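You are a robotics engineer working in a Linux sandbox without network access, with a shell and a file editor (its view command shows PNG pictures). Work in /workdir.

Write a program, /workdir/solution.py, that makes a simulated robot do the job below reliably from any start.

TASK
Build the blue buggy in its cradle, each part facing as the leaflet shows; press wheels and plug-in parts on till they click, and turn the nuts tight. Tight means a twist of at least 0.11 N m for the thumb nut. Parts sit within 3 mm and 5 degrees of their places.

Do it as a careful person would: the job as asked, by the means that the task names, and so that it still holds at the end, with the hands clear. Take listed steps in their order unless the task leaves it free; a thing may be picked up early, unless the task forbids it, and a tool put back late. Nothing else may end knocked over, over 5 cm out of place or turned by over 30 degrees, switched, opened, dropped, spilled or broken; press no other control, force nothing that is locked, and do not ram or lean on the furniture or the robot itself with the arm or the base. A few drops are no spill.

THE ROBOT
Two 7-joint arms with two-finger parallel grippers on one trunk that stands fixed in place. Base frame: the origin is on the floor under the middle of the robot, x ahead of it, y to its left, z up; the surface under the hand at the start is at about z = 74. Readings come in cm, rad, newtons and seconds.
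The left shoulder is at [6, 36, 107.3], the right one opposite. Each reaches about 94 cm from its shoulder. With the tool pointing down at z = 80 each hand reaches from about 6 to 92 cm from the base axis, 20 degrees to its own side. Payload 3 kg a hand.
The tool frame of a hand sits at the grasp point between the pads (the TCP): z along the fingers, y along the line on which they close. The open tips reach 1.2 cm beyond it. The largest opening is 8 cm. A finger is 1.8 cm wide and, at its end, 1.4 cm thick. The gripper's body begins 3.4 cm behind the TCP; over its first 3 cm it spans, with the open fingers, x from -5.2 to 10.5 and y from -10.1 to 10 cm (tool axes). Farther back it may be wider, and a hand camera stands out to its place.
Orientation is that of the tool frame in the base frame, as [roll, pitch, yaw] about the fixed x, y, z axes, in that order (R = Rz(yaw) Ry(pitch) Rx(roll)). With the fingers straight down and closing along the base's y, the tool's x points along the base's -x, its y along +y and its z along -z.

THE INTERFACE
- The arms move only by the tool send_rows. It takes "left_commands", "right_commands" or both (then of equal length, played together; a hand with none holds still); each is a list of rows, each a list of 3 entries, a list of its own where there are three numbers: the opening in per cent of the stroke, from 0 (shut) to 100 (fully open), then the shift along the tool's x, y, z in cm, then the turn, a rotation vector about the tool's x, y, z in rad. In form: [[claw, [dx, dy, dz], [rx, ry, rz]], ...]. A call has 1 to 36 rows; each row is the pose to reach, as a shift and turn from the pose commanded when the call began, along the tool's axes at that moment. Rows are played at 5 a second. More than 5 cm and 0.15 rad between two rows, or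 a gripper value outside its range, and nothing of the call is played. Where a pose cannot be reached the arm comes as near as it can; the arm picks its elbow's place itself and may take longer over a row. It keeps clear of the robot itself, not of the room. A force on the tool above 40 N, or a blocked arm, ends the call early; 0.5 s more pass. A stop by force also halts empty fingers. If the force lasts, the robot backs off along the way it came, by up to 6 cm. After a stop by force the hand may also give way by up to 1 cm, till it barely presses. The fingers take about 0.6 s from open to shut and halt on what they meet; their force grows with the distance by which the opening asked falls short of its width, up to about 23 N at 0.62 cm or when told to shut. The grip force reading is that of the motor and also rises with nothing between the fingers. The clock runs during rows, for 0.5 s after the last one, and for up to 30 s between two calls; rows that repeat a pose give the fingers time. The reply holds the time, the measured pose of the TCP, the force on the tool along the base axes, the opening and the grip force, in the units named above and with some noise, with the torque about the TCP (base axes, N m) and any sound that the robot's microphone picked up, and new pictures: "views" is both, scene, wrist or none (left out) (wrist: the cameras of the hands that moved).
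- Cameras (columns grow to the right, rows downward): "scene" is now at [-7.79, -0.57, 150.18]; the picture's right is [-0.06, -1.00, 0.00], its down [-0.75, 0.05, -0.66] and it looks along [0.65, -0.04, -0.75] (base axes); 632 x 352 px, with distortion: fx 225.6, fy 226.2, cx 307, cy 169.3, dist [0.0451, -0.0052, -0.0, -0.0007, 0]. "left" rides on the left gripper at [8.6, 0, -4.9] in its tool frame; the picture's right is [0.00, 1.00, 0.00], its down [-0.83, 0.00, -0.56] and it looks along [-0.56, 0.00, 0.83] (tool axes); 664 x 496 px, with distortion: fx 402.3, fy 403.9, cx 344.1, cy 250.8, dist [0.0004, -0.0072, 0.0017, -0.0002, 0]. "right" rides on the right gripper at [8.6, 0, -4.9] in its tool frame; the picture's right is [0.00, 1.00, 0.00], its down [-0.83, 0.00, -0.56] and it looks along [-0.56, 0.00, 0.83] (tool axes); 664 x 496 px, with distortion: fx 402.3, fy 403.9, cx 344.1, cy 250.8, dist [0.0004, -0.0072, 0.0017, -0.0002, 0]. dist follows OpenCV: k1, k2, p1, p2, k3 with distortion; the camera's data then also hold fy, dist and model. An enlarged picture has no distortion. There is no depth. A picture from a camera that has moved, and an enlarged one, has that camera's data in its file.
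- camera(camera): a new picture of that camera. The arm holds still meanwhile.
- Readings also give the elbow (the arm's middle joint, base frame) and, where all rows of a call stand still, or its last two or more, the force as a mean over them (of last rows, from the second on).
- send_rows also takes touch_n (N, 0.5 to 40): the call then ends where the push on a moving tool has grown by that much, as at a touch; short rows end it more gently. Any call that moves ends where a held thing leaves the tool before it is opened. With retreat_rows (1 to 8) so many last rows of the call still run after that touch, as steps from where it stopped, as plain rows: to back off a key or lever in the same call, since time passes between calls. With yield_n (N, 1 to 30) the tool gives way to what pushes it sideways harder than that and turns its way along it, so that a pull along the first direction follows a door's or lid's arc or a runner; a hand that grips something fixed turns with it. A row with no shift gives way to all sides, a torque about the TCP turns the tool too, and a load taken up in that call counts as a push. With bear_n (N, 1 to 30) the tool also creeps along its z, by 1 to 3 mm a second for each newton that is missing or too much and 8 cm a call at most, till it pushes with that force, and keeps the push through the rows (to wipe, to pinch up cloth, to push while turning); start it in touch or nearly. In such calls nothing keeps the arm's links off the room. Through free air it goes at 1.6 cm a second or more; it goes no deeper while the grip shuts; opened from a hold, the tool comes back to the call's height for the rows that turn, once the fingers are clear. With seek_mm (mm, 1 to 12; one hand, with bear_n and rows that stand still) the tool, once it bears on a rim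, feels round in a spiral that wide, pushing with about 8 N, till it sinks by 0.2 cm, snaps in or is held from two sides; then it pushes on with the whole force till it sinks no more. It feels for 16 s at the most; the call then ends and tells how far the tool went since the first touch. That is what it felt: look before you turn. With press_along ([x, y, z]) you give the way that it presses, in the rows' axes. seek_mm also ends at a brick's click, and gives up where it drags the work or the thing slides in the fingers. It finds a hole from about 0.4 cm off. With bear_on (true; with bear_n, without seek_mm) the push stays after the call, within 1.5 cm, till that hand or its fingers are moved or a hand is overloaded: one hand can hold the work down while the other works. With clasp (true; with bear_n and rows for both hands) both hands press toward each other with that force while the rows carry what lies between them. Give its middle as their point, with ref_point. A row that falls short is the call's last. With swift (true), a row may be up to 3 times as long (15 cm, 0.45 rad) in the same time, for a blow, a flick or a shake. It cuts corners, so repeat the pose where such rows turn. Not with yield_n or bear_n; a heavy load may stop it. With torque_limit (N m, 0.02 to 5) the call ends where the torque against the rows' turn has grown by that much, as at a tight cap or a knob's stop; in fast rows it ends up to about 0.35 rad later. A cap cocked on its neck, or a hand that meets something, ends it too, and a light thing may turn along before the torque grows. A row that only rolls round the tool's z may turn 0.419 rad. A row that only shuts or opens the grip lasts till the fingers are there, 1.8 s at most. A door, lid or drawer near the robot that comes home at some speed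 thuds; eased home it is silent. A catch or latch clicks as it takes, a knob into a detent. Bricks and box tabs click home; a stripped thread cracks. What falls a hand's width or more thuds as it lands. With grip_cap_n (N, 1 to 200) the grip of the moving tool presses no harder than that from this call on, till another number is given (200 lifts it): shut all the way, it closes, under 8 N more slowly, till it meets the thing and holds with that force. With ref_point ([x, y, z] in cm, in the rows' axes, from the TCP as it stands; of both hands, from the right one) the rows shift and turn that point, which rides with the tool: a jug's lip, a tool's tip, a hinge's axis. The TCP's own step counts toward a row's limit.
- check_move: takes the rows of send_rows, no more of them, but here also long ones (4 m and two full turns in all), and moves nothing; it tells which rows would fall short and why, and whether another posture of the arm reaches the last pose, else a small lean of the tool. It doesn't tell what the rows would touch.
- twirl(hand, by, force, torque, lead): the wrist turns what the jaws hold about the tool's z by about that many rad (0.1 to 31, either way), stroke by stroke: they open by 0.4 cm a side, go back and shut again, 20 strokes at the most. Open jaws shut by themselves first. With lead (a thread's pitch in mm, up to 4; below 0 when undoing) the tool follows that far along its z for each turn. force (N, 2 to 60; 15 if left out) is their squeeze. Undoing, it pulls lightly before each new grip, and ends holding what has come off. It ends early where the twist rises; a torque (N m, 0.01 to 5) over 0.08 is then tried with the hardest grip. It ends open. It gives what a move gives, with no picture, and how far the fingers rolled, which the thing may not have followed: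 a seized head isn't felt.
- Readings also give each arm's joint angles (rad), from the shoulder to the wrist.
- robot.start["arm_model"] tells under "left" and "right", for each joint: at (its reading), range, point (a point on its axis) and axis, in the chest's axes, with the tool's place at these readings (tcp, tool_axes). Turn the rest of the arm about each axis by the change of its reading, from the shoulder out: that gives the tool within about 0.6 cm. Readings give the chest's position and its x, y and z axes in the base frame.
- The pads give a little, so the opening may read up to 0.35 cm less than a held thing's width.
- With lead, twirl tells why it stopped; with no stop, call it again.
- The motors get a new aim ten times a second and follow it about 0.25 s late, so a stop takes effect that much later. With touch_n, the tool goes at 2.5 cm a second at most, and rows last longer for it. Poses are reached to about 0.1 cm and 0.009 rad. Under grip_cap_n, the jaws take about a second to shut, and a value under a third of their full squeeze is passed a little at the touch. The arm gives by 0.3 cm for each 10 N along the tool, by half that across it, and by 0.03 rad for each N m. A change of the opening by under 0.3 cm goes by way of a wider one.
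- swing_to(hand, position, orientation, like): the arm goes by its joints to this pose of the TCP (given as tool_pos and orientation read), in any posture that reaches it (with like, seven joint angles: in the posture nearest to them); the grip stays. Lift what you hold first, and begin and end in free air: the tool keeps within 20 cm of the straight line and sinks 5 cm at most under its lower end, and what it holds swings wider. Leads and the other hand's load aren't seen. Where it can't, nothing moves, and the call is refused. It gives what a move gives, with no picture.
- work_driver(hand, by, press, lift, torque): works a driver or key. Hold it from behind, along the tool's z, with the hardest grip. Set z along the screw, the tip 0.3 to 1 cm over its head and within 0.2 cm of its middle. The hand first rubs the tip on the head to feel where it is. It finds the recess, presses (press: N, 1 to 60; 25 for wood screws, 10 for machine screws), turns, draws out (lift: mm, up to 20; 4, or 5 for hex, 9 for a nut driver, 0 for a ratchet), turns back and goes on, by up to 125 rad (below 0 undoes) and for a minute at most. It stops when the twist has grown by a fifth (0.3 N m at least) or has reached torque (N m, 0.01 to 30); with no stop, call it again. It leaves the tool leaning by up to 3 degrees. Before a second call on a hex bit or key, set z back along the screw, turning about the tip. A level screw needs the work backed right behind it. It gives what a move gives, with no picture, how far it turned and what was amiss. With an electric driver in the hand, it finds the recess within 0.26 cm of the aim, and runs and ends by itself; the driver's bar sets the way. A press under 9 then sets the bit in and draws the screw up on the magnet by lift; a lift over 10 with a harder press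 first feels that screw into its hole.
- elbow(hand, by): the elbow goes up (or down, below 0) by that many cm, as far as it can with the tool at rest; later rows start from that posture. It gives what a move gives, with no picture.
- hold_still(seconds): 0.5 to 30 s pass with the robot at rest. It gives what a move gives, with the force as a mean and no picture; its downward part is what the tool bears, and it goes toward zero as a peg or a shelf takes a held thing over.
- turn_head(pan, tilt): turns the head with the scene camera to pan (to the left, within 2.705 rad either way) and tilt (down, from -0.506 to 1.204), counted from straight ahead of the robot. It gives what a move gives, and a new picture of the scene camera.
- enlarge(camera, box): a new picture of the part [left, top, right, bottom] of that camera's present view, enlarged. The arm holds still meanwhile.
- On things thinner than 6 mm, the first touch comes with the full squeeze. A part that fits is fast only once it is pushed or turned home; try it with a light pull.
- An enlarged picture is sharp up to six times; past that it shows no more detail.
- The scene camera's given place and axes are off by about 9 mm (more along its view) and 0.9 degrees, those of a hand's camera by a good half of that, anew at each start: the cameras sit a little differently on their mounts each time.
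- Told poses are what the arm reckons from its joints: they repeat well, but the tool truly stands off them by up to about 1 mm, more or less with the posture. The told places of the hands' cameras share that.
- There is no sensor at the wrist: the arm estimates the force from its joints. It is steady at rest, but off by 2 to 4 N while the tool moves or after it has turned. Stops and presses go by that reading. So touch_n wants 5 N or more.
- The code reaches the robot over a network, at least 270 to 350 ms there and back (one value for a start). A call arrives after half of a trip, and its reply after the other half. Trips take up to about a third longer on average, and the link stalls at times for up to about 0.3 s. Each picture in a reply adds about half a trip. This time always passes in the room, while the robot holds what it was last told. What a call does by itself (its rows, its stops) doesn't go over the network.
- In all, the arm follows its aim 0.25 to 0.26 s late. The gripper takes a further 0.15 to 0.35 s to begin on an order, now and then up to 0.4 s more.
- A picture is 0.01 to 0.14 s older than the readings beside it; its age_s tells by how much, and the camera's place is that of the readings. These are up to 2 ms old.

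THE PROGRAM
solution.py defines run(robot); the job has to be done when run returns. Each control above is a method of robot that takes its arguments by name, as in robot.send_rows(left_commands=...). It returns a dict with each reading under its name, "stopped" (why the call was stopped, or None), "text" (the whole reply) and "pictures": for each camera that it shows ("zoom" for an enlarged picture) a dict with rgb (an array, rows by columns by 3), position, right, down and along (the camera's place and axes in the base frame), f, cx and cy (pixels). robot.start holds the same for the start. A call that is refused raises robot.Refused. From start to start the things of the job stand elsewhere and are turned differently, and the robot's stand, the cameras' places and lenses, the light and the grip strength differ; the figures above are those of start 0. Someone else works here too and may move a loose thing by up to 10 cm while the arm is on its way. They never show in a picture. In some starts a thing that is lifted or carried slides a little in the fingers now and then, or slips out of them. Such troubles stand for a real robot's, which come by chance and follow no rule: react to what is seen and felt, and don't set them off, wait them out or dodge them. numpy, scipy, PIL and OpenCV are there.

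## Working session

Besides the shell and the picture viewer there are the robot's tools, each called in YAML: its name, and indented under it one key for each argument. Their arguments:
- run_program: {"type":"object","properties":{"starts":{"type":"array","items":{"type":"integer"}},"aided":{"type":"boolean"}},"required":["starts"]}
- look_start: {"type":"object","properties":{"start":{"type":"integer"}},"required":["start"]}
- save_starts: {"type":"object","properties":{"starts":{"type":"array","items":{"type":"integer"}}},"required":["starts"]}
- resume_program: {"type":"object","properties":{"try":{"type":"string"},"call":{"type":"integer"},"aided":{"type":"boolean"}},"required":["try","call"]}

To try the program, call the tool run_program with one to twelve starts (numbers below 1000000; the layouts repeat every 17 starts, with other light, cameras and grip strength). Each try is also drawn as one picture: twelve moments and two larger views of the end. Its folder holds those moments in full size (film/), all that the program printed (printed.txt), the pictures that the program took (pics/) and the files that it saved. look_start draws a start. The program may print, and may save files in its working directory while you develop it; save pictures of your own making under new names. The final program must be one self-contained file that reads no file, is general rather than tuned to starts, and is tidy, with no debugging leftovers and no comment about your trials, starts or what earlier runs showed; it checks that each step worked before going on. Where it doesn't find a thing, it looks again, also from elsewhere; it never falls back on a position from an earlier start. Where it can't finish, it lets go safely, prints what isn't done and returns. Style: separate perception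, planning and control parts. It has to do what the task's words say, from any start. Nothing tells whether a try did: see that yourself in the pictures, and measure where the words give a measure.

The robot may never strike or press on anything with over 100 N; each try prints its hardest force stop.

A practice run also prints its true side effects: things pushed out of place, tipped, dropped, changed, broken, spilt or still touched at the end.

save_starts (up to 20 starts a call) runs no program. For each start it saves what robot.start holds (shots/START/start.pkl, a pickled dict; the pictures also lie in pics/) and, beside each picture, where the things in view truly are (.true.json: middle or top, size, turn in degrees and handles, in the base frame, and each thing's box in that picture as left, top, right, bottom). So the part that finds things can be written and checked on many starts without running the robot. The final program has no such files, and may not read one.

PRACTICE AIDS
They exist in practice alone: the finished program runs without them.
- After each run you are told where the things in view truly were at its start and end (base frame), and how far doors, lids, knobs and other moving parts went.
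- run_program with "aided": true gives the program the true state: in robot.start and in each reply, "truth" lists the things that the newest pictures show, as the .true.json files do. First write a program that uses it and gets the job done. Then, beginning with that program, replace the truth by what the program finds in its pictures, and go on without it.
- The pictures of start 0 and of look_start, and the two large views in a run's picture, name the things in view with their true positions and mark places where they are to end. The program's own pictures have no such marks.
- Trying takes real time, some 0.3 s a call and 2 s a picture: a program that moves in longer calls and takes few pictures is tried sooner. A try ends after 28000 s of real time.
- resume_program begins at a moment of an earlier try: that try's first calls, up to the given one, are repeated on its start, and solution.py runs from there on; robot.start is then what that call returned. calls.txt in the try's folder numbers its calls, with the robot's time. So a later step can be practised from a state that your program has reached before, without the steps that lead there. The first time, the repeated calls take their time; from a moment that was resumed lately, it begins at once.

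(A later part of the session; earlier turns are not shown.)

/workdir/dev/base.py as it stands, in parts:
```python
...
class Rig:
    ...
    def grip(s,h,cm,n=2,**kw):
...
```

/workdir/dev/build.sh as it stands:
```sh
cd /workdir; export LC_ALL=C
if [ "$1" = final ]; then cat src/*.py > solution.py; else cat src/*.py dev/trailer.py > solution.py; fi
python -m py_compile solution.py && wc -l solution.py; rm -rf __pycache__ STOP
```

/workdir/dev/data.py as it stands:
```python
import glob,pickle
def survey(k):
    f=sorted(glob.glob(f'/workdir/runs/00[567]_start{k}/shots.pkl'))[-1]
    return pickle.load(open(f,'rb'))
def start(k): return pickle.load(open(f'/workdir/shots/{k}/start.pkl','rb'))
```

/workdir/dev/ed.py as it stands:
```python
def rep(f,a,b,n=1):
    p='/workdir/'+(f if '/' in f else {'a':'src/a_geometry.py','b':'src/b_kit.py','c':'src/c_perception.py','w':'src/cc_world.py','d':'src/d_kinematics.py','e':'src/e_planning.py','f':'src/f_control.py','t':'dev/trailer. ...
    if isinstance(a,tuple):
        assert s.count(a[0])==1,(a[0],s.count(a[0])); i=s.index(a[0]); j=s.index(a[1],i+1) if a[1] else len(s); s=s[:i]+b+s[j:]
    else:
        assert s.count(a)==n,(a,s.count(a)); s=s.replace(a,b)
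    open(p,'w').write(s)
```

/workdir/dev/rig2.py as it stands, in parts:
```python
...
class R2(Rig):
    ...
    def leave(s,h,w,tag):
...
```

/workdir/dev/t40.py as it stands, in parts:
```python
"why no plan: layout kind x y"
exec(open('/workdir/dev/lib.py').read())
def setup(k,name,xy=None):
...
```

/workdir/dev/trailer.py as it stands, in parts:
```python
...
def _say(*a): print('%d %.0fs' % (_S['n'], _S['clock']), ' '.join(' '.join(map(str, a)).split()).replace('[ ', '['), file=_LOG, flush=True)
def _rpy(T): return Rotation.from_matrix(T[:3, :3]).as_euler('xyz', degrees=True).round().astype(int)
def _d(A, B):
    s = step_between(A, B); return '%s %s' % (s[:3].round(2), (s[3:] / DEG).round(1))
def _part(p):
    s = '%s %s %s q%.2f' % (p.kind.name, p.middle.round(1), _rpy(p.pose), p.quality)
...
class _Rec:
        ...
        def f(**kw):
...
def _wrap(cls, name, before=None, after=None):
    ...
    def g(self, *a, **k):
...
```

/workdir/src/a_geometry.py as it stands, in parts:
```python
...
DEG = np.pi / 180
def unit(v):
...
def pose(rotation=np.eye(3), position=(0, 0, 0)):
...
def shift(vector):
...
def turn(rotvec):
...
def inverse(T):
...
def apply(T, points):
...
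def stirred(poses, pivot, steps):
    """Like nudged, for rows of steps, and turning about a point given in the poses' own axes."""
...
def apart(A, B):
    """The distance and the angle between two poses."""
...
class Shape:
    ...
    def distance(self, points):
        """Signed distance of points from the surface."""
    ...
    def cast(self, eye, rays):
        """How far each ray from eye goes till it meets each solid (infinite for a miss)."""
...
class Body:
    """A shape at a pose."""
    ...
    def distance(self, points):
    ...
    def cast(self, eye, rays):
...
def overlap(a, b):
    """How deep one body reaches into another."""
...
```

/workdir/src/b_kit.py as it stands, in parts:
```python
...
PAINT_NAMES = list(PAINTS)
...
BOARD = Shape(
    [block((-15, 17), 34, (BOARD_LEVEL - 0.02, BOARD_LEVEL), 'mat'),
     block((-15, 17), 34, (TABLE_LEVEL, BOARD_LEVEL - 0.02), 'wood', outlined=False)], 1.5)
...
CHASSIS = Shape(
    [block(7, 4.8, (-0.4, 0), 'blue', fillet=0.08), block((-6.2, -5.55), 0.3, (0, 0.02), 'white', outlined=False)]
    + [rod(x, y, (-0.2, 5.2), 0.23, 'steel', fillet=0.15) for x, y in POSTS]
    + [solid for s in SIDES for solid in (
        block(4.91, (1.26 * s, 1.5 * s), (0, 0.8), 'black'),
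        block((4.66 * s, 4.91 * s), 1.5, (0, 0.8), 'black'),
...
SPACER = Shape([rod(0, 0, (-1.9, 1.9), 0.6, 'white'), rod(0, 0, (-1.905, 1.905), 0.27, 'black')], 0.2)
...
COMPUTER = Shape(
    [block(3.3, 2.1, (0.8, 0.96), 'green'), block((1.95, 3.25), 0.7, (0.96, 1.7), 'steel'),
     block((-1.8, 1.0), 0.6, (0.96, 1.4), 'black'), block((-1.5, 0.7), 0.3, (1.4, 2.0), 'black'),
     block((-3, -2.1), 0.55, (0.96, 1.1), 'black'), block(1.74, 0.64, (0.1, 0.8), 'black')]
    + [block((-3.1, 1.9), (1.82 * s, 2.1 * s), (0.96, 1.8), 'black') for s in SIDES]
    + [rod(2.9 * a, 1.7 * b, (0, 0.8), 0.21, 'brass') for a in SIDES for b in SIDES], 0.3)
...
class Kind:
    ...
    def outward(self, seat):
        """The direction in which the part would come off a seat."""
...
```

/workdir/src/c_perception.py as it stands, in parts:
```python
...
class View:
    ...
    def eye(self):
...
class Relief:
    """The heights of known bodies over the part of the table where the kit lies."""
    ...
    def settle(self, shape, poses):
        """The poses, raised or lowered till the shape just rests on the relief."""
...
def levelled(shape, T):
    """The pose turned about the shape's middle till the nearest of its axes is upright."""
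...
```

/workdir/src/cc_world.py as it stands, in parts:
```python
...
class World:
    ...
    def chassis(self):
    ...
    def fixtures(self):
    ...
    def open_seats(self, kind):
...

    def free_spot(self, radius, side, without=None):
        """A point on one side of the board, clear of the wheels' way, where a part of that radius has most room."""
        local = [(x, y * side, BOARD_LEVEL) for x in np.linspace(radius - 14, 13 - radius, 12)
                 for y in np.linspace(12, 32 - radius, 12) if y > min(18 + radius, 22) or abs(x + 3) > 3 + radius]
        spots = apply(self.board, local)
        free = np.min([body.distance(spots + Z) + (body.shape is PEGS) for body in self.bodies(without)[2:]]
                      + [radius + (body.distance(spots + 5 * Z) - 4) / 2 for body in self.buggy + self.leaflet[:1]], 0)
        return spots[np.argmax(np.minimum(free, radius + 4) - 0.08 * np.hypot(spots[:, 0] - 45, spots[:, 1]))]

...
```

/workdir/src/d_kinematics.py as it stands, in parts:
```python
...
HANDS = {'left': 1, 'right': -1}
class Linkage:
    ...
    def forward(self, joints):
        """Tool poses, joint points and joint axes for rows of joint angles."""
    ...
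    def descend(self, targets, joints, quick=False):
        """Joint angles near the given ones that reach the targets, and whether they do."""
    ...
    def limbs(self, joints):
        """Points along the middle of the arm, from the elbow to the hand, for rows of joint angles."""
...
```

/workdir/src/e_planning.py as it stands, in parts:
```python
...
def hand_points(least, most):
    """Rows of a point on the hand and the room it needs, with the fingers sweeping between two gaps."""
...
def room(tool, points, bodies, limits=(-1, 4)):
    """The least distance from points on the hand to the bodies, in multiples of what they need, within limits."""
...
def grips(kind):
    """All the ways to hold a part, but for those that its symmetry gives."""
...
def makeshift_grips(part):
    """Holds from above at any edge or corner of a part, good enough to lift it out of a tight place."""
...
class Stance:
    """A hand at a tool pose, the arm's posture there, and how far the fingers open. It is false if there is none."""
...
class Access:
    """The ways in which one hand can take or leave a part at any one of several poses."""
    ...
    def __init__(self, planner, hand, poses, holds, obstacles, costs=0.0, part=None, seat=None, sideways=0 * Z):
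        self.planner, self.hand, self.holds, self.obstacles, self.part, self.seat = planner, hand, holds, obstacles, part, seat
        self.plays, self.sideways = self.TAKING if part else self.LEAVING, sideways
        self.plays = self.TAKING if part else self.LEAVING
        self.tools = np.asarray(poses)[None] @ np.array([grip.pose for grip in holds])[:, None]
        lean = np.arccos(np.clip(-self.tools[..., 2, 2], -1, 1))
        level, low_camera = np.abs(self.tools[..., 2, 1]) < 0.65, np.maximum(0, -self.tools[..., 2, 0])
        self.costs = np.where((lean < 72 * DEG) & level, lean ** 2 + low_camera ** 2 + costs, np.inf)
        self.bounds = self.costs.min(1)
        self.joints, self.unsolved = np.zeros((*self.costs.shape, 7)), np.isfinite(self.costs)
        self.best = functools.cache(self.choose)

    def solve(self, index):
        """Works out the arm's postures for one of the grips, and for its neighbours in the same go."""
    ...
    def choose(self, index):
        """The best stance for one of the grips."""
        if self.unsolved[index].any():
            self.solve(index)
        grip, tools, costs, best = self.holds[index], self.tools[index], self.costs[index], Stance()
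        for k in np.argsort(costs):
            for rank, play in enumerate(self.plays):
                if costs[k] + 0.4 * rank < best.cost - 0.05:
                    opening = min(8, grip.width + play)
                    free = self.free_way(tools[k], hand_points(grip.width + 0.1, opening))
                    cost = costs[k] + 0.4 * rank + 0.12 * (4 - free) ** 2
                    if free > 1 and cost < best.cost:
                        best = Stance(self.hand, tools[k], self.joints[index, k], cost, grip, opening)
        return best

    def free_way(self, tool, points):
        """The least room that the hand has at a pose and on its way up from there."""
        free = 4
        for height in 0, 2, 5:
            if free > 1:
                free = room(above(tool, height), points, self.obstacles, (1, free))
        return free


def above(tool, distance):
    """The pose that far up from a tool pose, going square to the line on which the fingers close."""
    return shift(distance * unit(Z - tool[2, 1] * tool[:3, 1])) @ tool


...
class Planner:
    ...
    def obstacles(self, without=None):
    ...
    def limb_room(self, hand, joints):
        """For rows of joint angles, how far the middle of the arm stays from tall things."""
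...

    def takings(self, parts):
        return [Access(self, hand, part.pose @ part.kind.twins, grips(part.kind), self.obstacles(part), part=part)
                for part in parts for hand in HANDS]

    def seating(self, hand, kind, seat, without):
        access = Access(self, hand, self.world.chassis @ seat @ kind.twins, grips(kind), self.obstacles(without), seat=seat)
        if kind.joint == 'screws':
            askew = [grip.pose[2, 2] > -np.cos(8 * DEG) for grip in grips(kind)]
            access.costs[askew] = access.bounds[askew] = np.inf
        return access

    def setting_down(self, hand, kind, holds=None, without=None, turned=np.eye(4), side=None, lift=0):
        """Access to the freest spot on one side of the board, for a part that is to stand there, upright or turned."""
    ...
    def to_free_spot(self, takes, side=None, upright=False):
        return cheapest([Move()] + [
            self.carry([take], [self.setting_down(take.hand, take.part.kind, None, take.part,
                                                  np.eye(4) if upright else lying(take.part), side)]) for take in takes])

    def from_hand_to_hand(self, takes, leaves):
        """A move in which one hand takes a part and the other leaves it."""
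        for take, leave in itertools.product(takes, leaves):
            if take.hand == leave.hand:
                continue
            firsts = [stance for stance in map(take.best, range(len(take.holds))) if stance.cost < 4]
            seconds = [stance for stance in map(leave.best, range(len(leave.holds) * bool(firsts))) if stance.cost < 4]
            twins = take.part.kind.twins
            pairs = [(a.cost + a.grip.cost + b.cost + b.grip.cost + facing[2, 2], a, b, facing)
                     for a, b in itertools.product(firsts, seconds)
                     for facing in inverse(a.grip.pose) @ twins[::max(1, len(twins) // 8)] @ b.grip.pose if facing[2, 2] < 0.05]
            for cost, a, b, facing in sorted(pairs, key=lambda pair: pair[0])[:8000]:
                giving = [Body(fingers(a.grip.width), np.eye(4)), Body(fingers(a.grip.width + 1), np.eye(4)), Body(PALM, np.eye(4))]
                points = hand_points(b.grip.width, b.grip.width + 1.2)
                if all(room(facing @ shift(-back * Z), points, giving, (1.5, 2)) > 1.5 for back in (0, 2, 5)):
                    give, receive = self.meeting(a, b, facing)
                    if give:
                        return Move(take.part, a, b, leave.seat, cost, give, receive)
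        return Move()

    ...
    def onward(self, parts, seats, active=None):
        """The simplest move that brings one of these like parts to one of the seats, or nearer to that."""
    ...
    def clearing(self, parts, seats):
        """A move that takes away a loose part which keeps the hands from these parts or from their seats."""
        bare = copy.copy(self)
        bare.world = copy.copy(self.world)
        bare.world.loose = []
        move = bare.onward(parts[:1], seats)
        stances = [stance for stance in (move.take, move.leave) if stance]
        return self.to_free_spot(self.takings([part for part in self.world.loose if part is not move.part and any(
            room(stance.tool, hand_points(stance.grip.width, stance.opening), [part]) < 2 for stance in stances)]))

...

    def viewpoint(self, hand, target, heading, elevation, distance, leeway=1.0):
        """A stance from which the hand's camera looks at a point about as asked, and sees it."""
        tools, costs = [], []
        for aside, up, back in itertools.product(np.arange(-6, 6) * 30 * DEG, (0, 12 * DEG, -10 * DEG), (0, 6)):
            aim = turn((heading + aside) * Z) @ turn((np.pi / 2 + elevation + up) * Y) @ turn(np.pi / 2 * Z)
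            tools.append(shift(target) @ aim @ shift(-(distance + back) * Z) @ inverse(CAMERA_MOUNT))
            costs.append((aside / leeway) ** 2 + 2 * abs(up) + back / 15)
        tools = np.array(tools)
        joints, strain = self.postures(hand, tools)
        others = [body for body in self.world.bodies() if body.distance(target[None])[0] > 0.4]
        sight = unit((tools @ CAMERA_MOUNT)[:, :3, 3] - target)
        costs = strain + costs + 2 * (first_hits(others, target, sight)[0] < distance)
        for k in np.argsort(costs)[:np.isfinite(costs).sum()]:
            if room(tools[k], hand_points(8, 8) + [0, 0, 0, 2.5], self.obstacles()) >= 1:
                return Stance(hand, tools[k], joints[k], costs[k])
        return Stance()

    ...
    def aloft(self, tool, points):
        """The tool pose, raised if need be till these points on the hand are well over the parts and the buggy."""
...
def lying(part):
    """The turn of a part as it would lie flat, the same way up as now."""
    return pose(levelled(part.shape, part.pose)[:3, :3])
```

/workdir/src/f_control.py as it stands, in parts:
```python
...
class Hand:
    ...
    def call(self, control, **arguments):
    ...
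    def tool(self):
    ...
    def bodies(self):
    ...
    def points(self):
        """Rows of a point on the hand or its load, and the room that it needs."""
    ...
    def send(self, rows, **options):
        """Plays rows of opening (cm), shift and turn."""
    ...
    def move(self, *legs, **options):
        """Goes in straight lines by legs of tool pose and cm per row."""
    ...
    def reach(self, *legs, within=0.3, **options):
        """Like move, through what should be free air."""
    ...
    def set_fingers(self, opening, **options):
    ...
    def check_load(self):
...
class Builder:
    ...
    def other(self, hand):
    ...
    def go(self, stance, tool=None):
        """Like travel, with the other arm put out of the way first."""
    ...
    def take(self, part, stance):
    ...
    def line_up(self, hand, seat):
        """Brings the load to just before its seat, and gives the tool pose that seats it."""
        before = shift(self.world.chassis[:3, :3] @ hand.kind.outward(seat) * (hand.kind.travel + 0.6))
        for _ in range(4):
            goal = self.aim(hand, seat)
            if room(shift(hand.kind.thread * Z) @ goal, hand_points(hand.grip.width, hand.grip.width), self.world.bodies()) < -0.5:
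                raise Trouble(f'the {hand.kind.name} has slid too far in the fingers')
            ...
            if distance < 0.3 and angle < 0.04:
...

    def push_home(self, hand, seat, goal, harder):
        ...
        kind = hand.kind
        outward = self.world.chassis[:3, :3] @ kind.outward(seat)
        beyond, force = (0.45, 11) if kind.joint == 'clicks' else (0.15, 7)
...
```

```bash
cd /workdir && cat > /tmp/e.py <<'EOF'
import sys; sys.path.insert(0,'/workdir/dev')
from ed import rep
rep('e','''        self.plays = self.TAKING if part else self.LEAVING
''','')
rep('e',('''        """The least room that the hand has at a pose and on its way up from there."""''','''def above('''),'''        """The least room that the hand has at a pose and on its way out and up from there."""
        free, out = 4, shift(self.sideways) @ tool
        for T in [tool] + [above(out, height) for height in (0, 2, 5) if height or self.sideways.any()]:
            if free > 1:
                free = room(T, points, self.obstacles, (1, free))
        return free


''')
rep('e',('''    def takings(self, parts):''','''        if kind.joint == 'screws':'''),'''    def takings(self, parts, makeshift=False):
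        holds = [makeshift_grips(part) if makeshift else grips(part.kind) for part in parts]
        return [Access(self, hand, part.pose @ part.kind.twins[:1 if makeshift else None], some, self.obstacles(part), part=part)
                for part, some in zip(parts, holds) if some for hand in HANDS]

    def seating(self, hand, kind, seat, without):
        access = Access(self, hand, self.world.chassis @ seat @ kind.twins, grips(kind), self.obstacles(without),
                        seat=seat, sideways=self.world.outward(kind, seat) * [1.5, 1.5, 0])
''')
rep('e','self.setting_down(take.hand, take.part.kind, None, take.part,','self.setting_down(take.hand, take.part.kind, take.holds, take.part,')
rep('e','''    def from_hand_to_hand(''','''    def out_of_the_way(self, parts):
        """A move that brings one of these parts to a free spot, by whatever grip."""
        return self.to_free_spot(self.takings(parts)) or self.to_free_spot(self.takings(parts, makeshift=True))

    def from_hand_to_hand(''')
rep('e',('''        return self.to_free_spot(self.takings([part for part in self.world.loose if part is not move.part''','''    def viewpoint('''),'''        return self.out_of_the_way([part for part in self.world.loose if part is not move.part and any(
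            room(stance.tool, hand_points(stance.grip.width, stance.opening), [part]) < 2 for stance in stances)])

    def next_move(self, parts, seats, active=None):
        """What to do next for one kind of part. What lies on the buggy or before a seat comes first."""
        kind = parts[0].kind
        hindrances = self.world.hindrances(kind, seats)
        parts = [part for part in parts if part in hindrances][:1] or parts
        return (self.out_of_the_way([part for part in hindrances if part.kind is not kind])
                or self.onward(parts, seats, active) or self.clearing(parts, seats) or self.out_of_the_way(parts))

''')
rep('w','''    def free_spot(''','''    def outward(self, kind, seat):
        return self.chassis[:3, :3] @ kind.outward(seat)

    def hindrances(self, kind, seats):
        """The loose parts that lie on the buggy, or where a part of this kind has to pass to reach these seats."""
        way = [Body(kind.shape, shift(out * self.outward(kind, seat)) @ self.chassis @ seat)
               for seat in seats for out in (0, kind.travel + 0.7)]
        return [part for part in self.loose if max(overlap(part, body) for body in self.buggy + way) > -0.4]

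    def free_spot(''')
rep('f','shift(self.world.chassis[:3, :3] @ hand.kind.outward(seat) * (hand.kind.travel + 0.6))','shift(self.world.outward(hand.kind, seat) * (hand.kind.travel + 0.6))')
rep('f','self.world.chassis[:3, :3] @ kind.outward(seat)','self.world.outward(kind, seat)',3)
EOF
python /tmp/e.py; cat > dev/t42.py <<'EOF'
"plan for one part: layout,kind,x,y"
__name__='x'; exec(open('/workdir/dev/t40.py').read())
L=lambda s:'%s%.0f/w%.1f c%.1f+%.1f'%(s.hand[0],np.arccos(np.clip(-s.tool[2,2],-1,1))/DEG,s.grip.width,s.cost,s.grip.cost)
for a in sys.argv[1:]:
    a=a.split(','); w,pl,p=setup(int(a[0]),a[1],[float(x) for x in a[2:]]); rel=Relief(w.fixtures(),w.chassis[:3,3])
    t=time.time(); print(a,len(makeshift_grips(p)),'%.1fs'%(time.time()-t))
    for it in range(4):
        t=time.time(); m=pl.next_move([p],w.open_seats(p.kind))
        if not m: print('  NONE'); break
        print('  ',m.part.kind.name,L(m.take),L(m.leave),'HAND' if m.give else '','spot' if m.seat is None else 'SEAT',apply(inverse(m.take.tool),m.part.middle),'%.0fs'%(time.time()-t))
        if m.seat is not None: break
        m.part.pose=rel.settle(m.part.shape,levelled(m.part.shape,m.leave.tool@inverse(m.leave.grip.pose))[None])[0]
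EOF
python dev/t42.py 8,nut,31.6,6.7 9,sensor > /tmp/a.txt 2>&1 & python dev/t42.py 14,driver 16,spacer,31,37; wait; cat /tmp/a.txt
```

```text
['14', 'driver'] 118 0.0s
   driver l1/w1.6 c0.8+1.1 l36/w1.6 c0.4+1.1  spot [-0.77  0.    2.25] 28s
   driver l11/w1.6 c0.9+0.0 l11/w1.6 c0.1+0.0  SEAT [-0.13  0.    1.34] 0s
['16', 'spacer', '31', '37'] 876 0.1s
  NONE
['8', 'nut', '31.6', '6.7'] 422 0.1s
   nut r0/w2.0 c0.1+0.2 r0/w2.0 c0.1+0.2  spot [0.  0.  0.8] 49s
   nut l22/w2.0 c1.7+0.5 r34/w2.0 c0.5+0.5 HAND spot [-0.41  0.    0.81] 15s
   nut r0/w2.0 c0.1+0.0 r0/w2.0 c0.1+0.0  SEAT [0.  0.  0.9] 1s
['9', 'sensor'] 438 0.1s
   sensor r0/w2.9 c0.4+0.3 r0/w2.9 c0.0+0.3  spot [-0.    0.    1.07] 20s
   sensor l22/w4.4 c1.5+0.2 l68/w4.4 c2.0+0.2  spot [-0.62  0.    1.26] 2s
   sensor l0/w4.4 c0.1+0.0 l0/w4.4 c0.0+0.0  SEAT [ 0.19 -0.    1.3 ] 0s
```

```bash
cd /workdir && cat > /tmp/t.py <<'EOF'
__name__='x'; exec(open('/workdir/dev/t40.py').read())
w,pl,p=setup(16,'spacer',[31,37]); L=pl.linkages['left']; print(L.lowest,L.highest,L.points[0],L.points[1])
for a in pl.takings([p],True):
    T=a.tools[:,0]; L=pl.linkages[a.hand]; j,s=L.solve(T); lr=pl.limb_room(a.hand,j)
    fr=np.array([a.free_way(t,hand_points(g.width+.1,min(8,g.width+.7))) for t,g in zip(T,a.holds)]); f=fr>1
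    ok=np.isfinite(s); print(a.hand,len(T),f.sum(),(f&ok).sum(),(f&ok&(lr>8)).sum(),[(h,(f&ok&(lr>8)&L.descend(shift(h*Z)@T,j,quick=True)[1]).sum()) for h in (2,4,6)], lr[f&ok].max())
L=pl.linkages['left']
for x in (26,28,30,32,34,36,38):
    T=np.array([shift((x,36,z))@turn(np.pi*Y) for z in (75,78,81,85,90,95,100,110)]); j,s=L.solve(T); print(x,np.where(np.isfinite(s),j[:,3],0), j[:,2])
EOF
python /tmp/t.py
```

```text
[-2.76 -1.63 -2.76  0.2  -2.76 -0.48 -3.55] [2.76 1.63 2.76 2.94 2.76 3.02 1.98] [  6.02  36.   107.29] [  6.02  36.   107.29]
left 876 14 10 10 [(2, np.int64(6)), (4, np.int64(0)), (6, np.int64(0))] 32.34879079387586
right 876 14 6 0 [(2, np.int64(0)), (4, np.int64(0)), (6, np.int64(0))] 7.927657178070049
26 [2.81 0.   0.   0.   0.   0.   0.   2.89] [-0.03 -0.   -0.   -0.   -0.   -0.   -0.    0.  ]
28 [2.8  0.   0.   0.   0.   0.   0.   2.86] [-0.01 -0.   -0.   -0.   -0.   -0.   -0.    0.  ]
30 [2.79 0.   0.   0.   0.   0.   0.   2.83] [-0. -0. -0. -0. -0. -0. -0.  0.]
32 [2.79 0.   0.   0.   0.   0.   0.   2.8 ] [ 0.  0. -0. -0. -0. -0. -0.  0.]
34 [2.79 0.   0.   0.   0.   0.   0.   2.76] [-0.  0.  0. -0. -0. -0. -0.  0.]
36 [2.79 0.   0.   0.   0.   0.   2.92 2.72] [-0.  0.  0.  0. -0. -0.  0.  0.]
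38 [2.79 2.92 0.   0.   0.   2.93 2.87 2.67] [-0.    0.05  0.    0.    0.    0.    0.    0.  ]
```

```bash
cd /workdir && cat > /tmp/t.py <<'EOF'
__name__='x'; exec(open('/workdir/dev/t40.py').read())
w,pl,p=setup(16,'spacer',[31,37]); L=pl.linkages['left']
def descend(self, targets, joints, quick=False):
    j0=joints.copy()
    for posture_weight in ([] if quick else [10] * 14 + [0.5] * 4) + [0] * 6:
        tools, points, axes = self.forward(joints)
        twist = Rotation.from_matrix(targets[:, :3, :3] @ tools[:, :3, :3].transpose(0, 2, 1)).as_rotvec()
        error = np.c_[targets[:, :3, 3] - tools[:, :3, 3], 25 * twist]
        J = np.concatenate([np.cross(axes, tools[:, None, :3, 3] - points), 25 * axes], 2)
        pull = posture_weight ** 2 * np.eye(7)[2]
        step = np.linalg.solve(J @ J.transpose(0, 2, 1) + np.diag(pull + 4), J @ error[:, :, None] - (pull * (joints-j0))[:, :, None])[:, :, 0]
        step /= np.maximum(1, np.abs(step).max(1, keepdims=True) / 0.5)
        joints = np.clip(joints + step, self.lowest, self.highest)
    return joints, np.linalg.norm(error, axis=1) < 0.15
for sw in 0.4,0.8,1.2,-0.4,-0.8,-1.2:
  for x in (27,31,35):
    T=np.array([shift((x,36,z))@turn(np.pi*Y) for z in (75,78,81,85,90,95)]); j,ok=descend(L,T,np.tile([-sw*.3,.3,sw,2.5,-sw,1.2,0],(6,1))); print(sw,x,ok*1,j[3],L.limbs(j[3])[0,[0,5]].round().tolist())
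EOF
python /tmp/t.py
```

```text
0.4 27 [1 0 0 0 0 0] [ 0.15 -1.63  0.28  2.94  0.3   1.38 -0.  ] [[-26.0, 39.0, 113.0], [8.0, 29.0, 131.0]]
0.4 31 [1 0 0 0 0 0] [-0.23 -0.58  0.48  2.94  0.55  0.51 -0.31] [[-4.0, 30.0, 138.0], [28.0, 30.0, 115.0]]
0.4 35 [1 1 0 0 0 0] [-0.31 -0.27  0.42  2.94  0.33  0.34 -0.22] [[6.0, 32.0, 140.0], [30.0, 33.0, 109.0]]
0.8 27 [0 0 0 0 0 0] [ 0.19 -1.63 -0.16  2.94 -0.12  1.37  0.14] [[-25.0, 43.0, 114.0], [10.0, 39.0, 131.0]]
0.8 31 [1 0 0 0 0 0] [-0.51 -0.59  0.89  2.94  0.92  0.57 -0.54] [[-2.0, 24.0, 136.0], [28.0, 27.0, 112.0]]
0.8 35 [1 1 0 0 0 0] [-0.62 -0.31  0.83  2.94  0.64  0.39 -0.42] [[6.0, 29.0, 139.0], [30.0, 31.0, 108.0]]
1.2 27 [0 0 0 0 0 0] [ 2.67 -1.63  0.79  2.94  0.89  2.24  1.74] [[32.0, 56.0, 111.0], [-5.0, 50.0, 125.0]]
1.2 31 [1 0 0 0 0 0] [-0.77 -0.75  1.25  2.94  1.22  0.76 -0.73] [[-3.0, 17.0, 132.0], [28.0, 25.0, 109.0]]
1.2 35 [1 1 0 0 0 1] [-0.92 -0.44  1.22  2.94  0.97  0.51 -0.64] [[6.0, 23.0, 137.0], [30.0, 30.0, 107.0]]
-0.4 27 [1 0 0 0 0 0] [-0.15 -1.63 -0.28  2.94 -0.3   1.38  0.01] [[-26.0, 33.0, 113.0], [8.0, 43.0, 131.0]]
-0.4 31 [1 0 0 0 0 0] [ 0.23 -0.58 -0.48  2.94 -0.55  0.51  0.31] [[-4.0, 42.0, 138.0], [28.0, 42.0, 115.0]]
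-0.4 35 [1 1 0 0 0 0] [ 0.31 -0.27 -0.42  2.94 -0.33  0.34  0.22] [[6.0, 40.0, 140.0], [30.0, 39.0, 109.0]]
-0.8 27 [0 0 0 0 0 0] [-0.19 -1.63  0.16  2.94  0.12  1.37 -0.14] [[-25.0, 29.0, 114.0], [10.0, 33.0, 131.0]]
-0.8 31 [1 0 0 0 0 0] [ 0.51 -0.59 -0.89  2.94 -0.92  0.57  0.54] [[-2.0, 48.0, 136.0], [28.0, 45.0, 112.0]]
-0.8 35 [1 1 0 0 0 0] [ 0.62 -0.31 -0.83  2.94 -0.64  0.39  0.42] [[6.0, 43.0, 139.0], [30.0, 41.0, 108.0]]
-1.2 27 [0 0 0 0 0 0] [-2.67 -1.63 -0.79  2.94 -0.89  2.23 -1.73] [[32.0, 16.0, 111.0], [-5.0, 22.0, 125.0]]
-1.2 31 [1 0 0 0 0 0] [ 0.77 -0.75 -1.25  2.94 -1.22  0.76  0.73] [[-3.0, 55.0, 132.0], [28.0, 46.0, 109.0]]
-1.2 35 [1 1 0 0 0 1] [ 0.92 -0.44 -1.22  2.94 -0.97  0.51  0.64] [[6.0, 49.0, 137.0], [30.0, 42.0, 107.0]]
```

```bash
cd /workdir && cat > /tmp/e.py <<'EOF'
import sys; sys.path.insert(0,'/workdir/dev')
from ed import rep
rep('e',('''        lifted = self.planner.linkages[self.hand].descend''','''        self.unsolved[batch] = False'''),'''        low, high = (self.planner.linkages[self.hand].descend(shift(lift * Z) @ self.tools[batch], self.joints[batch], quick=True)[1]
                     for lift in (2, 6))
        folded = (self.joints[batch][:, 3] > 2.5) & bool(self.part)
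        self.costs[batch] += strain + np.select([high, low & folded], [0, 1.5], np.inf)
''')
rep('e','''    def swings(''','''    def eased(self, hand, tool, joints):
        """A stance at a tool pose, near the given posture. It leans away from the shoulder if the folded arm needs that."""
        linkage = self.linkages[hand]
        axis = unit(np.cross(Z, tool[:3, 3] - linkage.points[0]))
        tools = stirred(tool, 0 * Z, np.outer(np.radians(range(0, 40, 6)), np.r_[0, 0, 0, axis]))
        joints, reached = linkage.descend(tools, np.tile(joints, (len(tools), 1)), quick=True)
        k = reached.argmax()
        return Stance(hand, tools[k], joints[k], 0 if reached[k] else np.inf)

    def swings(''')
rep('f',('''            clear = above(hand.tool, min(height, 2.5))''','''            hand.check_load()'''),'''            clear = above(hand.tool, min(height, 2))
            top = self.planner.eased(hand.name, self.planner.aloft(clear, hand.points()), hand.joints).tool
            hand.reach((clear, 0.9), (top, 3.5), within=1)
''')
rep('f',('''        (goal,), (reached,) = hand.linkage''','''        if not route:'''),'''        goal = self.planner.eased(hand.name, tool, stance.joints)
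        route = goal and self.planner.route(hand.name, hand.joints, goal.joints, hand.points(), self.other(hand).bodies())
''')
rep('f','''        hand = self.go(stance, above(stance.tool, self.HOVER))
        hand.opening = stance.opening
        hand.reach((above(stance.tool, self.HOVER), 3), within=0.5)
''','''        hover = self.planner.eased(stance.hand, above(stance.tool, self.HOVER), stance.joints).tool
        hand = self.go(stance, hover)
        hand.opening = stance.opening
        hand.reach((hover, 3), within=0.5)
''')
rep('f','(above(tool, 3), 1), (tool, 0.5)','(above(tool, 2), 1), (tool, 0.5)')
EOF
python /tmp/e.py; python dev/t42.py 8,nut,31.6,6.7 > /tmp/a.txt 2>&1 & python dev/t42.py 16,spacer,31,37; wait; cat /tmp/a.txt
```

```text
['16', 'spacer', '31', '37'] 876 0.1s
   spacer l68/w1.2 c4.6+0.5 l23/w1.2 c0.5+0.5  SEAT [-0.09  0.    1.98] 26s
['8', 'nut', '31.6', '6.7'] 422 0.1s
   nut r0/w2.0 c0.1+0.2 r0/w2.0 c0.1+0.2  spot [0.  0.  0.8] 47s
   nut l22/w2.0 c1.7+0.5 r34/w2.0 c0.5+0.5 HAND spot [-0.41  0.    0.81] 14s
   nut r0/w2.0 c0.1+0.0 r0/w2.0 c0.1+0.0  SEAT [0.  0.  0.9] 1s
```

```bash
cd /workdir && cat > /tmp/e.py <<'EOF'
import sys; sys.path.insert(0,'/workdir/dev')
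from ed import rep
rep('e','''        folded = (self.joints[batch][:, 3] > 2.5) & bool(self.part)
        self.costs[batch] += strain + np.select([high, low & folded], [0, 1.5], np.inf)
''','''        self.costs[batch] += strain + np.select([high, low & bool(self.part)], [0, 1.5], np.inf)
''')
rep('e','''                    if free > 1 and cost < best.cost:
''','''                    if free > 1 and cost < best.cost and self.planner.eased(self.hand, above(tools[k], 7), self.joints[index, k]):
''')
rep('e','''    return pose(levelled(part.shape, part.pose)[:3, :3])
''','''    twin = max(part.kind.twins, key=lambda twin: np.abs((part.pose @ twin)[2, :3]).max())
    return pose(levelled(part.shape, part.pose @ twin)[:3, :3]) @ twin.T
''')
EOF
python /tmp/e.py; cat > /tmp/t.py <<'EOF'
__name__='x'; exec(open('/workdir/dev/t40.py').read())
w,pl,p=setup(16,'spacer',[31,37]); L=pl.linkages['left']
m=pl.next_move([p],w.open_seats(p.kind))
for m in m,pl.out_of_the_way([p]):
  s=m.take; print(m.cost,s.hand,s.tool,s.joints,pl.limb_room(s.hand,s.joints))
  for h in 2,5,7,9:
    e=pl.eased(s.hand,above(s.tool,h),s.joints); print(h,bool(e),apart(e.tool,s.tool)[1]/DEG,e.joints,pl.limb_room(s.hand,e.joints))
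EOF
python /tmp/t.py
```

```text
Traceback (most recent call last):
  File "/tmp/t.py", line 5, in <module>
    s=m.take; print(m.cost,s.hand,s.tool,s.joints,pl.limb_room(s.hand,s.joints))
                           ^^^^^^
AttributeError: 'NoneType' object has no attribute 'hand'
```

```bash
cd /workdir && cat > /tmp/t.py <<'EOF'
__name__='x'; exec(open('/workdir/dev/t40.py').read())
w,pl,p=setup(16,'spacer',[31,37]); L=pl.linkages['left']
for a in pl.takings([p],True)[:1]+pl.takings([p])[:1]:
    idx=np.argwhere(np.isfinite(a.costs)); T=a.tools[tuple(idx.T)]; j,s=L.solve(T); lr=pl.limb_room(a.hand,j)
    fr=np.array([a.free_way(t,hand_points(a.holds[i].width+.1,a.holds[i].width+.7)) for t,(i,_) in zip(T,idx)])
    for k in np.flatnonzero((fr>1)&np.isfinite(s)):
        print(T[k,:3,3],T[k,:3,2],j[k],'%.1f'%fr[k],[(h,bool(e),round(apart(e.tool,T[k])[1]/DEG)) for h in (2,5,7,9) for e in [pl.eased('left',above(T[k],h),j[k])]])
EOF
python /tmp/t.py
```

```text
[29.6  38.34 75.45] [ 0.  0. -1.] [ 0.24  0.33 -0.    2.81  2.03  0.    0.59] 2.8 [(2, True, 0), (5, False, 0), (7, False, 0), (9, False, 0)]
[29.99 37.96 75.45] [ 0.  0. -1.] [ 0.26  0.33 -0.    2.81  1.99  0.    0.65] 2.8 [(2, True, 0), (5, False, 0), (7, False, 0), (9, False, 0)]
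[30.05 37.9  75.58] [ 0.25 -0.24 -0.94] [-0.03  0.23  0.    2.88  2.29  0.33  0.06] 1.8 [(2, True, 0), (5, False, 0), (7, False, 0), (9, False, 0)]
[29.72 38.23 75.7 ] [-0.25  0.24 -0.94] [-0.13  0.21 -0.    2.93 -0.89  0.35 -3.15] 1.2 [(2, True, 6), (5, False, 0), (7, False, 0), (9, False, 0)]
[30.15 37.8  75.69] [-0.25  0.24 -0.94] [-0.11  0.21 -0.    2.92 -0.85  0.36 -3.16] 1.2 [(2, True, 6), (5, False, 0), (7, False, 0), (9, False, 0)]
[29.99 37.96 75.45] [ 0.  0. -1.] [-0.43  0.33  0.    2.81 -1.99  0.    0.8 ] 2.8 [(2, True, 0), (5, False, 0), (7, False, 0), (9, False, 0)]
[29.6  38.34 75.45] [ 0.  0. -1.] [-0.44  0.33  0.    2.81 -2.03  0.    0.82] 2.8 [(2, True, 0), (5, False, 0), (7, False, 0), (9, False, 0)]
[30.15 37.8  75.69] [-0.25  0.24 -0.94] [-0.11  0.21 -0.    2.92 -0.85  0.36 -0.02] 1.2 [(2, True, 6), (5, True, 12), (7, True, 12), (9, True, 12)]
[29.72 38.23 75.7 ] [-0.25  0.24 -0.94] [-0.13  0.21 -0.    2.93 -0.89  0.35 -0.01] 2.9 [(2, True, 6), (5, True, 12), (7, True, 12), (9, True, 12)]
[30.05 37.9  75.58] [ 0.25 -0.24 -0.94] [-0.03  0.23 -0.    2.89  2.29  0.33 -3.08] 1.8 [(2, True, 0), (5, False, 0), (7, False, 0), (9, False, 0)]
[29.89 38.06 75.45] [ 0.67 -0.64 -0.38] [-0.81  0.53  0.    2.89  1.68  1.19 -3.44] 1.9 [(2, True, 0), (5, False, 0), (7, False, 0), (9, False, 0)]
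[30.32 37.64 75.41] [ 0. -0. -1.] [-0.41  0.33  0.    2.81 -1.96  0.    0.78] 1.1 [(2, True, 0), (5, False, 0), (7, False, 0), (9, False, 0)]
[30.32 37.64 75.41] [ 0. -0. -1.] [ 0.28  0.33 -0.    2.81  1.96  0.    0.69] 1.1 [(2, True, 0), (5, False, 0), (7, False, 0), (9, False, 0)]
[29.89 38.06 75.45] [ 0.67 -0.64 -0.38] [-0.81  0.53  0.    2.89  1.68  1.19 -0.3 ] 1.9 [(2, True, 0), (5, False, 0), (7, False, 0), (9, False, 0)]
```

```bash
cd /workdir && cat > /tmp/e.py <<'EOF'
import sys; sys.path.insert(0,'/workdir/dev')
from ed import rep
rep('e',('''        low, high = (self.planner.linkages[self.hand].descend''','''        self.unsolved[batch] = False'''),'''        lifts = self.planner.linkages[self.hand].descend(shift(6 * Z) @ self.tools[batch], self.joints[batch], quick=True)[1]
        self.costs[batch] += strain + np.where(lifts, 0, 1.5 if self.part else np.inf)
''')
rep('e','np.radians([0, 20, -20, 40, -40])','np.radians(range(-45, 50, 15))')
rep('f','''            clear = above(hand.tool, min(height, 2))
            top = self.planner.eased(hand.name, self.planner.aloft(clear, hand.points()), hand.joints).tool
            hand.reach((clear, 0.9), (top, 3.5), within=1)
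''','''            clear = self.eased(hand, above(hand.tool, min(height, 2.5)))
            hand.reach((clear, 0.9), (self.eased(hand, self.planner.aloft(clear, hand.points())), 3.5), within=1)
''')
rep('f','''    def rise(self, hand):''','''    def eased(self, hand, tool):
        return self.planner.eased(hand.name, tool, hand.joints).tool

    def rise(self, hand):''')
rep('f','(above(tool, 2), 1), (tool, 0.5)','(self.eased(hand, above(tool, 3)), 1), (tool, 0.5)')
EOF
python /tmp/e.py; python dev/t42.py 8,nut,31.6,6.7 > /tmp/a.txt 2>&1 & python dev/t42.py 16,spacer,31,37; wait; cat /tmp/a.txt
```

```text
['16', 'spacer', '31', '37'] 1206 0.1s
   spacer l30/w1.2 c1.4+1.0 l30/w1.2 c0.5+1.0  spot [-2.24 -0.    0.06] 91s
   spacer l45/w1.2 c1.6+0.5 l45/w1.2 c1.4+0.5  SEAT [0.3  0.   1.72] 17s
['8', 'nut', '31.6', '6.7'] 590 0.1s
   nut r0/w2.0 c0.1+0.2 r0/w2.0 c0.1+0.2  spot [0.  0.  0.8] 46s
   nut l22/w2.0 c1.7+0.5 r34/w2.0 c0.5+0.5 HAND spot [-0.41  0.    0.81] 15s
   nut r0/w2.0 c0.1+0.0 r0/w2.0 c0.1+0.0  SEAT [0.  0.  0.9] 1s
```

```bash
cd /workdir && python -m cProfile -s cumtime dev/t42.py 16,spacer,31,37 2>&1 | head -36 | cut -c1-150 > /tmp/a.txt & cd /workdir; python -m cProfile -s cumtime dev/t42.py 8,nut,31.6,6.7 2>&1 | head -32 | cut -c1-150; wait; cat /tmp/a.txt
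```

```text
['8', 'nut', '31.6', '6.7'] 590 0.1s
   nut r0/w2.0 c0.1+0.2 r0/w2.0 c0.1+0.2  spot [0.  0.  0.8] 46s
   nut l22/w2.0 c1.7+0.5 r34/w2.0 c0.5+0.5 HAND spot [-0.41  0.    0.81] 14s
   nut r0/w2.0 c0.1+0.0 r0/w2.0 c0.1+0.0  SEAT [0.  0.  0.9] 1s
         33560759 function calls (33542209 primitive calls) in 62.521 seconds

   Ordered by: cumulative time

   ncalls  tottime  percall  cumtime  percall filename:lineno(function)
    548/1    0.009    0.000   62.552   62.552 {built-in method builtins.exec}
        1    0.001    0.001   62.551   62.551 t42.py:1(<module>)
        3    0.000    0.000   61.100   20.367 e_planning.py:315(next_move)
        4    0.003    0.001   58.831   14.708 e_planning.py:287(onward)
     4738    0.178    0.000   55.630    0.012 e_planning.py:123(choose)
     2130    6.086    0.003   40.855    0.019 d_kinematics.py:38(descend)
      616    0.042    0.000   38.824    0.063 e_planning.py:113(solve)
        3    0.221    0.074   38.372   12.791 e_planning.py:253(from_hand_to_hand)
      620    0.015    0.000   34.557    0.056 e_planning.py:185(postures)
      620    0.066    0.000   33.670    0.054 d_kinematics.py:52(solve)
       24    0.005    0.000   22.373    0.932 e_planning.py:228(carry)
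        1    0.000    0.000   21.731   21.731 e_planning.py:305(clearing)
       15    0.002    0.000   19.338    1.289 e_planning.py:244(to_free_spot)
    25182    9.947    0.000   17.956    0.001 d_kinematics.py:24(forward)
    64535    4.217    0.000   16.268    0.000 e_planning.py:14(room)
    20460    0.084    0.000   12.827    0.001 e_planning.py:138(free_way)
    23940   10.553    0.000   10.746    0.000 _linalg.py:1689(svd)
    97467    2.923    0.000   10.566    0.000 a_geometry.py:188(distance)
  1135663    8.071    0.000    8.071    0.000 {method 'reduce' of 'numpy.ufunc' objects}
   202811    2.291    0.000    7.348    0.000 numeric.py:1556(cross)
   499138    0.169    0.000    5.651    0.000 {method 'max' of 'numpy.ndarray' objects}
   499138    0.101    0.000    5.482    0.000 _methods.py:41(_amax)
    90763    0.026    0.000    4.509    0.000 {built-in method builtins.all}
['16', 'spacer', '31', '37'] 1206 0.2s
   spacer l30/w1.2 c1.4+1.0 l30/w1.2 c0.5+1.0  spot [-2.24 -0.    0.06] 91s
   spacer l45/w1.2 c1.6+0.5 l45/w1.2 c1.4+0.5  SEAT [0.3  0.   1.72] 21s
         51591181 function calls (51572629 primitive calls) in 113.414 seconds

   Ordered by: cumulative time

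   ncalls  tottime  percall  cumtime  percall filename:lineno(function)
    548/1    0.009    0.000  113.450  113.450 {built-in method builtins.exec}
        1    0.001    0.001  113.450  113.450 t42.py:1(<module>)
        2    0.000    0.000  111.963   55.981 e_planning.py:315(next_move)
     4822    0.350    0.000  111.648    0.023 e_planning.py:123(choose)
       19    0.029    0.002  109.633    5.770 e_planning.py:228(carry)
        3    0.001    0.000   78.199   26.066 e_planning.py:287(onward)
    79146    0.332    0.000   58.420    0.001 e_planning.py:138(free_way)
    93393   10.264    0.000   54.889    0.001 e_planning.py:14(room)
     3652    7.529    0.002   50.270    0.014 d_kinematics.py:38(descend)
      687    0.056    0.000   42.919    0.062 e_planning.py:113(solve)
   225229   11.403    0.000   41.157    0.000 a_geometry.py:188(distance)
      689    0.018    0.000   38.020    0.055 e_planning.py:185(postures)
      689    0.077    0.000   37.002    0.054 d_kinematics.py:52(solve)
       12    0.000    0.000   35.738    2.978 e_planning.py:244(to_free_spot)
        4    0.000    0.000   33.751    8.438 e_planning.py:249(out_of_the_way)
        1    0.000    0.000   27.847   27.847 e_planning.py:305(clearing)
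  2328008   27.828    0.000   27.828    0.000 {method 'reduce' of 'numpy.ufunc' objects}
    35692   12.296    0.000   23.622    0.001 d_kinematics.py:24(forward)
   931657    0.328    0.000   20.458    0.000 {method 'max' of 'numpy.ndarray' objects}
   931657    0.191    0.000   20.131    0.000 _methods.py:41(_amax)
    34314   10.703    0.000   10.986    0.000 _linalg.py:1689(svd)
   288205    3.252    0.000   10.488    0.000 numeric.py:1556(cross)
     2276    0.063    0.000    9.817    0.004 e_planning.py:355(eased)
   646559    0.237    0.000    7.271    0.000 {method 'min' of 'numpy.ndarray' objects}
   646559    0.130    0.000    7.034    0.000 _methods.py:45(_amin)
   864620    1.737    0.000    6.457    0.000 numeric.py:1482(moveaxis)
   306010    0.428    0.000    4.819    0.000 a_geometry.py:29(dot)
   306010    0.095    0.000    4.237    0.000 einsumfunc.py:1057(einsum)
```

```bash
cd /workdir && cat > /tmp/e.py <<'EOF'
import sys; sys.path.insert(0,'/workdir/dev')
from ed import rep
rep('d','''        self.tool = chest @ pose(np.transpose(model['tool_axes']), model['tcp'])
''','''        axes = Rotation.from_matrix(chest[:3, :3] @ np.transpose(model['tool_axes']))
        self.tool = pose(axes.as_matrix(), apply(chest, model['tcp']))
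''')
rep('d',"self.axes = unit(model['axis']) @ chest[:3, :3].T","self.axes = unit(model['axis'] @ chest[:3, :3].T)")
rep('a',('''        offset = np.abs(points[:, None] - self.middles)''','''    def cast(self, eye, rays):
        """How'''),'''        offset = np.abs(np.ascontiguousarray(points.T)[:, None] - self.middles.T[..., None])
        beyond = offset - self.halves.T[..., None]
        if len(self.rods):
            across = self.across.T[..., None]
            radial = np.sqrt((offset[:, self.rods] ** 2 * across).sum(0)) - self.rod_radii[:, None]
            axial = (beyond[:, self.rods] * (1 - across)).sum(0)
            beyond[:, self.rods] = radial, axial, np.minimum(axial, 0) - 1e3
        return (np.sqrt((np.maximum(beyond, 0) ** 2).sum(0)) + np.minimum(beyond.max(0), 0)).min(0)

''')
EOF
cp src/a_geometry.py /tmp/a_old.py; python /tmp/e.py; cat > /tmp/t.py <<'EOF'
exec(open('/workdir/dev/lib.py').read())
G={'PAINT_NAMES':PAINT_NAMES,'__name__':'__main__'}; exec(open('/tmp/a_old.py').read(),G)
for sh in CHASSIS,SPACER,BOARD,COMPUTER:
  for n in 20,600:
    P=np.random.randn(n,3)*3; t=time.time()
    for i in range(200): a=sh.distance(P)
    t1=time.time()
    for i in range(200): b=G['Shape'].distance(sh,P)
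    print(n,np.abs(a-b).max(),'%.3f %.3f'%(t1-t,time.time()-t1))
EOF
python /tmp/t.py; python dev/t42.py 8,nut,31.6,6.7 > /tmp/a.txt 2>&1 & python dev/t42.py 16,spacer,31,37; wait; cat /tmp/a.txt
```

```text
20 4.440892098500626e-16 0.007 0.010
600 8.881784197001252e-16 0.031 0.152
20 0.0 0.006 0.006
600 0.0 0.010 0.034
20 0.0 0.003 0.003
600 0.0 0.005 0.024
20 0.0 0.007 0.009
600 8.881784197001252e-16 0.024 0.110
['16', 'spacer', '31', '37'] 1206 0.1s
   spacer l30/w1.2 c1.4+1.0 l30/w1.2 c0.5+1.0  spot [-2.24 -0.    0.06] 63s
   spacer l45/w1.2 c1.6+0.5 l45/w1.2 c1.4+0.5  SEAT [0.3  0.   1.72] 14s
['8', 'nut', '31.6', '6.7'] 590 0.1s
   nut r0/w2.0 c0.1+0.2 r0/w2.0 c0.1+0.2  spot [0.  0.  0.8] 35s
   nut l22/w2.0 c1.7+0.5 r34/w2.0 c0.5+0.5 HAND spot [-0.41  0.    0.81] 12s
   nut r0/w2.0 c0.1+0.0 r0/w2.0 c0.1+0.0  SEAT [0.  0.  0.9] 0s
```

```bash
cd /workdir && cat > dev/opts.py <<'EOF'
def _measure(s, r, m, hand, seat, nut):
    if not r: return
    out = []
    for gap in 2.7, 0:
        hand.set_fingers(gap, grip_cap_n=200); tq = lambda: -hand.readings[hand.name + '_wrist_torque'][2]
        hand.call('hold_still', seconds=0.5); row = [tq()]
        for a in 0.03, 0.03, 0.05:
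            hand.send([(gap, 0 * Z, a * Z)] * 4); row.append(tq())
        out.append(np.round(row, 3).tolist())
    _say('TWIST', out); hand.set_fingers(2.7)
if _START % 3 == 0: _wrap(Builder, 'screw_down', None, _measure)
EOF
sh dev/build.sh; time (python dev/t22.py 5 3 9 6 > /tmp/a.txt 2>&1 & python dev/t22.py 5 10 11 12 13 14 > /tmp/b.txt 2>&1; wait); cat /tmp/a.txt /tmp/b.txt | cut -c1-190
```

```text
2210 solution.py
3 strip [ 2.  8. -2.] | r lean 34 w5.6+0.7 c1.7+0.3 | r lean 34 w5.6+0.9 c0.5+0.3 SPOT  6.5s
3 sensor [  5. -36.  -4.] | r lean  0 w4.4+1.4 c1.3+0.2 | r lean  0 w4.4+0.9 c0.5+0.2 SPOT  5.4s
3 sensor [  6. -17.  -2.] | l lean 45 w4.4+1.4 c1.9+0.5 | r lean 23 w1.5+0.9 c0.2+1.1 [-5.7  0. ] HANDOVER 0.9 2.2s
3 31s
9 driver [-14.  -9.  -1.] | r lean  0 w1.6+1.4 c0.0+0.0 | r lean  0 w1.6+0.9 c0.0+0.0 SPOT  13.8s
9 wheel [-1. 37. -4.] | l lean  0 w5.8+1.4 c0.1+0.0 | l lean  0 w5.8+0.9 c0.0+0.0 SPOT  13.2s
9 nut [22. 25. -4.] | l lean 11 w2.0+1.4 c0.5+0.2 | l lean 11 w2.0+0.9 c0.1+0.2 SPOT  5.9s
9 nut [11. -2. -2.] | l lean 22 w2.0+1.4 c0.5+0.2 | l lean 23 w2.0+0.9 c0.6+0.2 SPOT  2.3s
9 sensor [ 20. -27.  -4.] | r lean  0 w2.9+1.4 c0.4+0.3 | r lean  0 w2.9+0.9 c0.0+0.3 SPOT  17.7s
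9 sensor [-11. -17.  -2.] | l lean 22 w4.4+1.4 c1.5+0.2 | l lean 68 w4.4+0.9 c2.0+0.2 SPOT  1.6s
9 70s
6 nut [23. 25. -4.] | l lean 11 w2.0+1.4 c0.5+0.2 | l lean 11 w2.0+0.9 c0.2+0.2 SPOT  4.0s
6 strip [-9.  3. -2.] | l lean 56 w5.6+1.4 c3.1+0.3 | l lean 56 w5.6+0.5 c2.0+0.3 [0.  4.2]  1.3s
6 18s
10 battery [ 5. 38. -3.] | l lean 11 w3.3+1.4 c0.0+0.3 | r lean  0 w2.4+0.9 c0.2+0.3 [0. 0.] HANDOVER 0.8 1.6s
10 spacer [-17.  20.  -4.] | r lean 23 w1.2+1.4 c2.8+0.5 | r lean 67 w1.2+0.9 c2.2+0.5 [-5.8  3.6]  5.1s
10 sensor [-12. -38.  -4.] | r lean 23 w4.4+1.4 c1.5+0.5 | r lean 68 w4.4+0.9 c2.4+0.5 SPOT  1.7s
10 23s
11 wheel [-13.   3.  -2.] | l lean 56 w5.8+1.4 c3.3+0.5 | l lean 34 w5.8+0.9 c1.3+0.5 [-2.81  4.9 ]  1.8s
11 13s
12 wheel [-7. 38. -4.] | l lean 11 w5.8+1.4 c0.1+0.2 | l lean 11 w5.8+0.9 c0.1+0.2 SPOT  4.6s
12 strip [-14.   7.  -2.] | l lean  0 w1.2+1.4 c0.1+0.0 | l lean  0 w1.2+0.9 c0.0+0.0 SPOT  2.0s
12 19s
13 nut [-17.  28.  -4.] | l lean 23 w2.0+1.4 c0.7+0.5 | l lean 23 w2.0+0.9 c0.2+0.5 SPOT  2.8s
13 wheel [-15. -27.  -2.] | l lean 34 w5.8+1.4 c3.0+0.5 | l lean 58 w5.8+0.9 c2.2+0.5 [-2.81 -4.9 ]  1.7s
13 sensor [  8. -39.  -4.] | r lean  0 w4.4+1.4 c0.9+0.2 | r lean  0 w4.4+0.9 c0.6+0.2 SPOT  5.0s
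13 sensor [  6. -17.  -2.] | l lean 22 w4.4+1.4 c1.5+0.5 | r lean 34 w1.5+0.9 c0.4+1.1 [-5.7  0. ] HANDOVER 0.8 2.2s
13 24s
14 nut [11.  5. -2.] | l lean 11 w2.0+1.4 c0.4+0.2 | l lean 11 w2.0+0.9 c0.2+0.2 SPOT  1.8s
14 driver [ -1. -37.  -3.] | l lean  1 w1.6+1.4 c0.8+1.1 | l lean 36 w1.6+0.9 c0.4+1.1 SPOT  22.3s
14 40s
real	2m1.386s
user	3m47.488s
sys	0m0.261s
```

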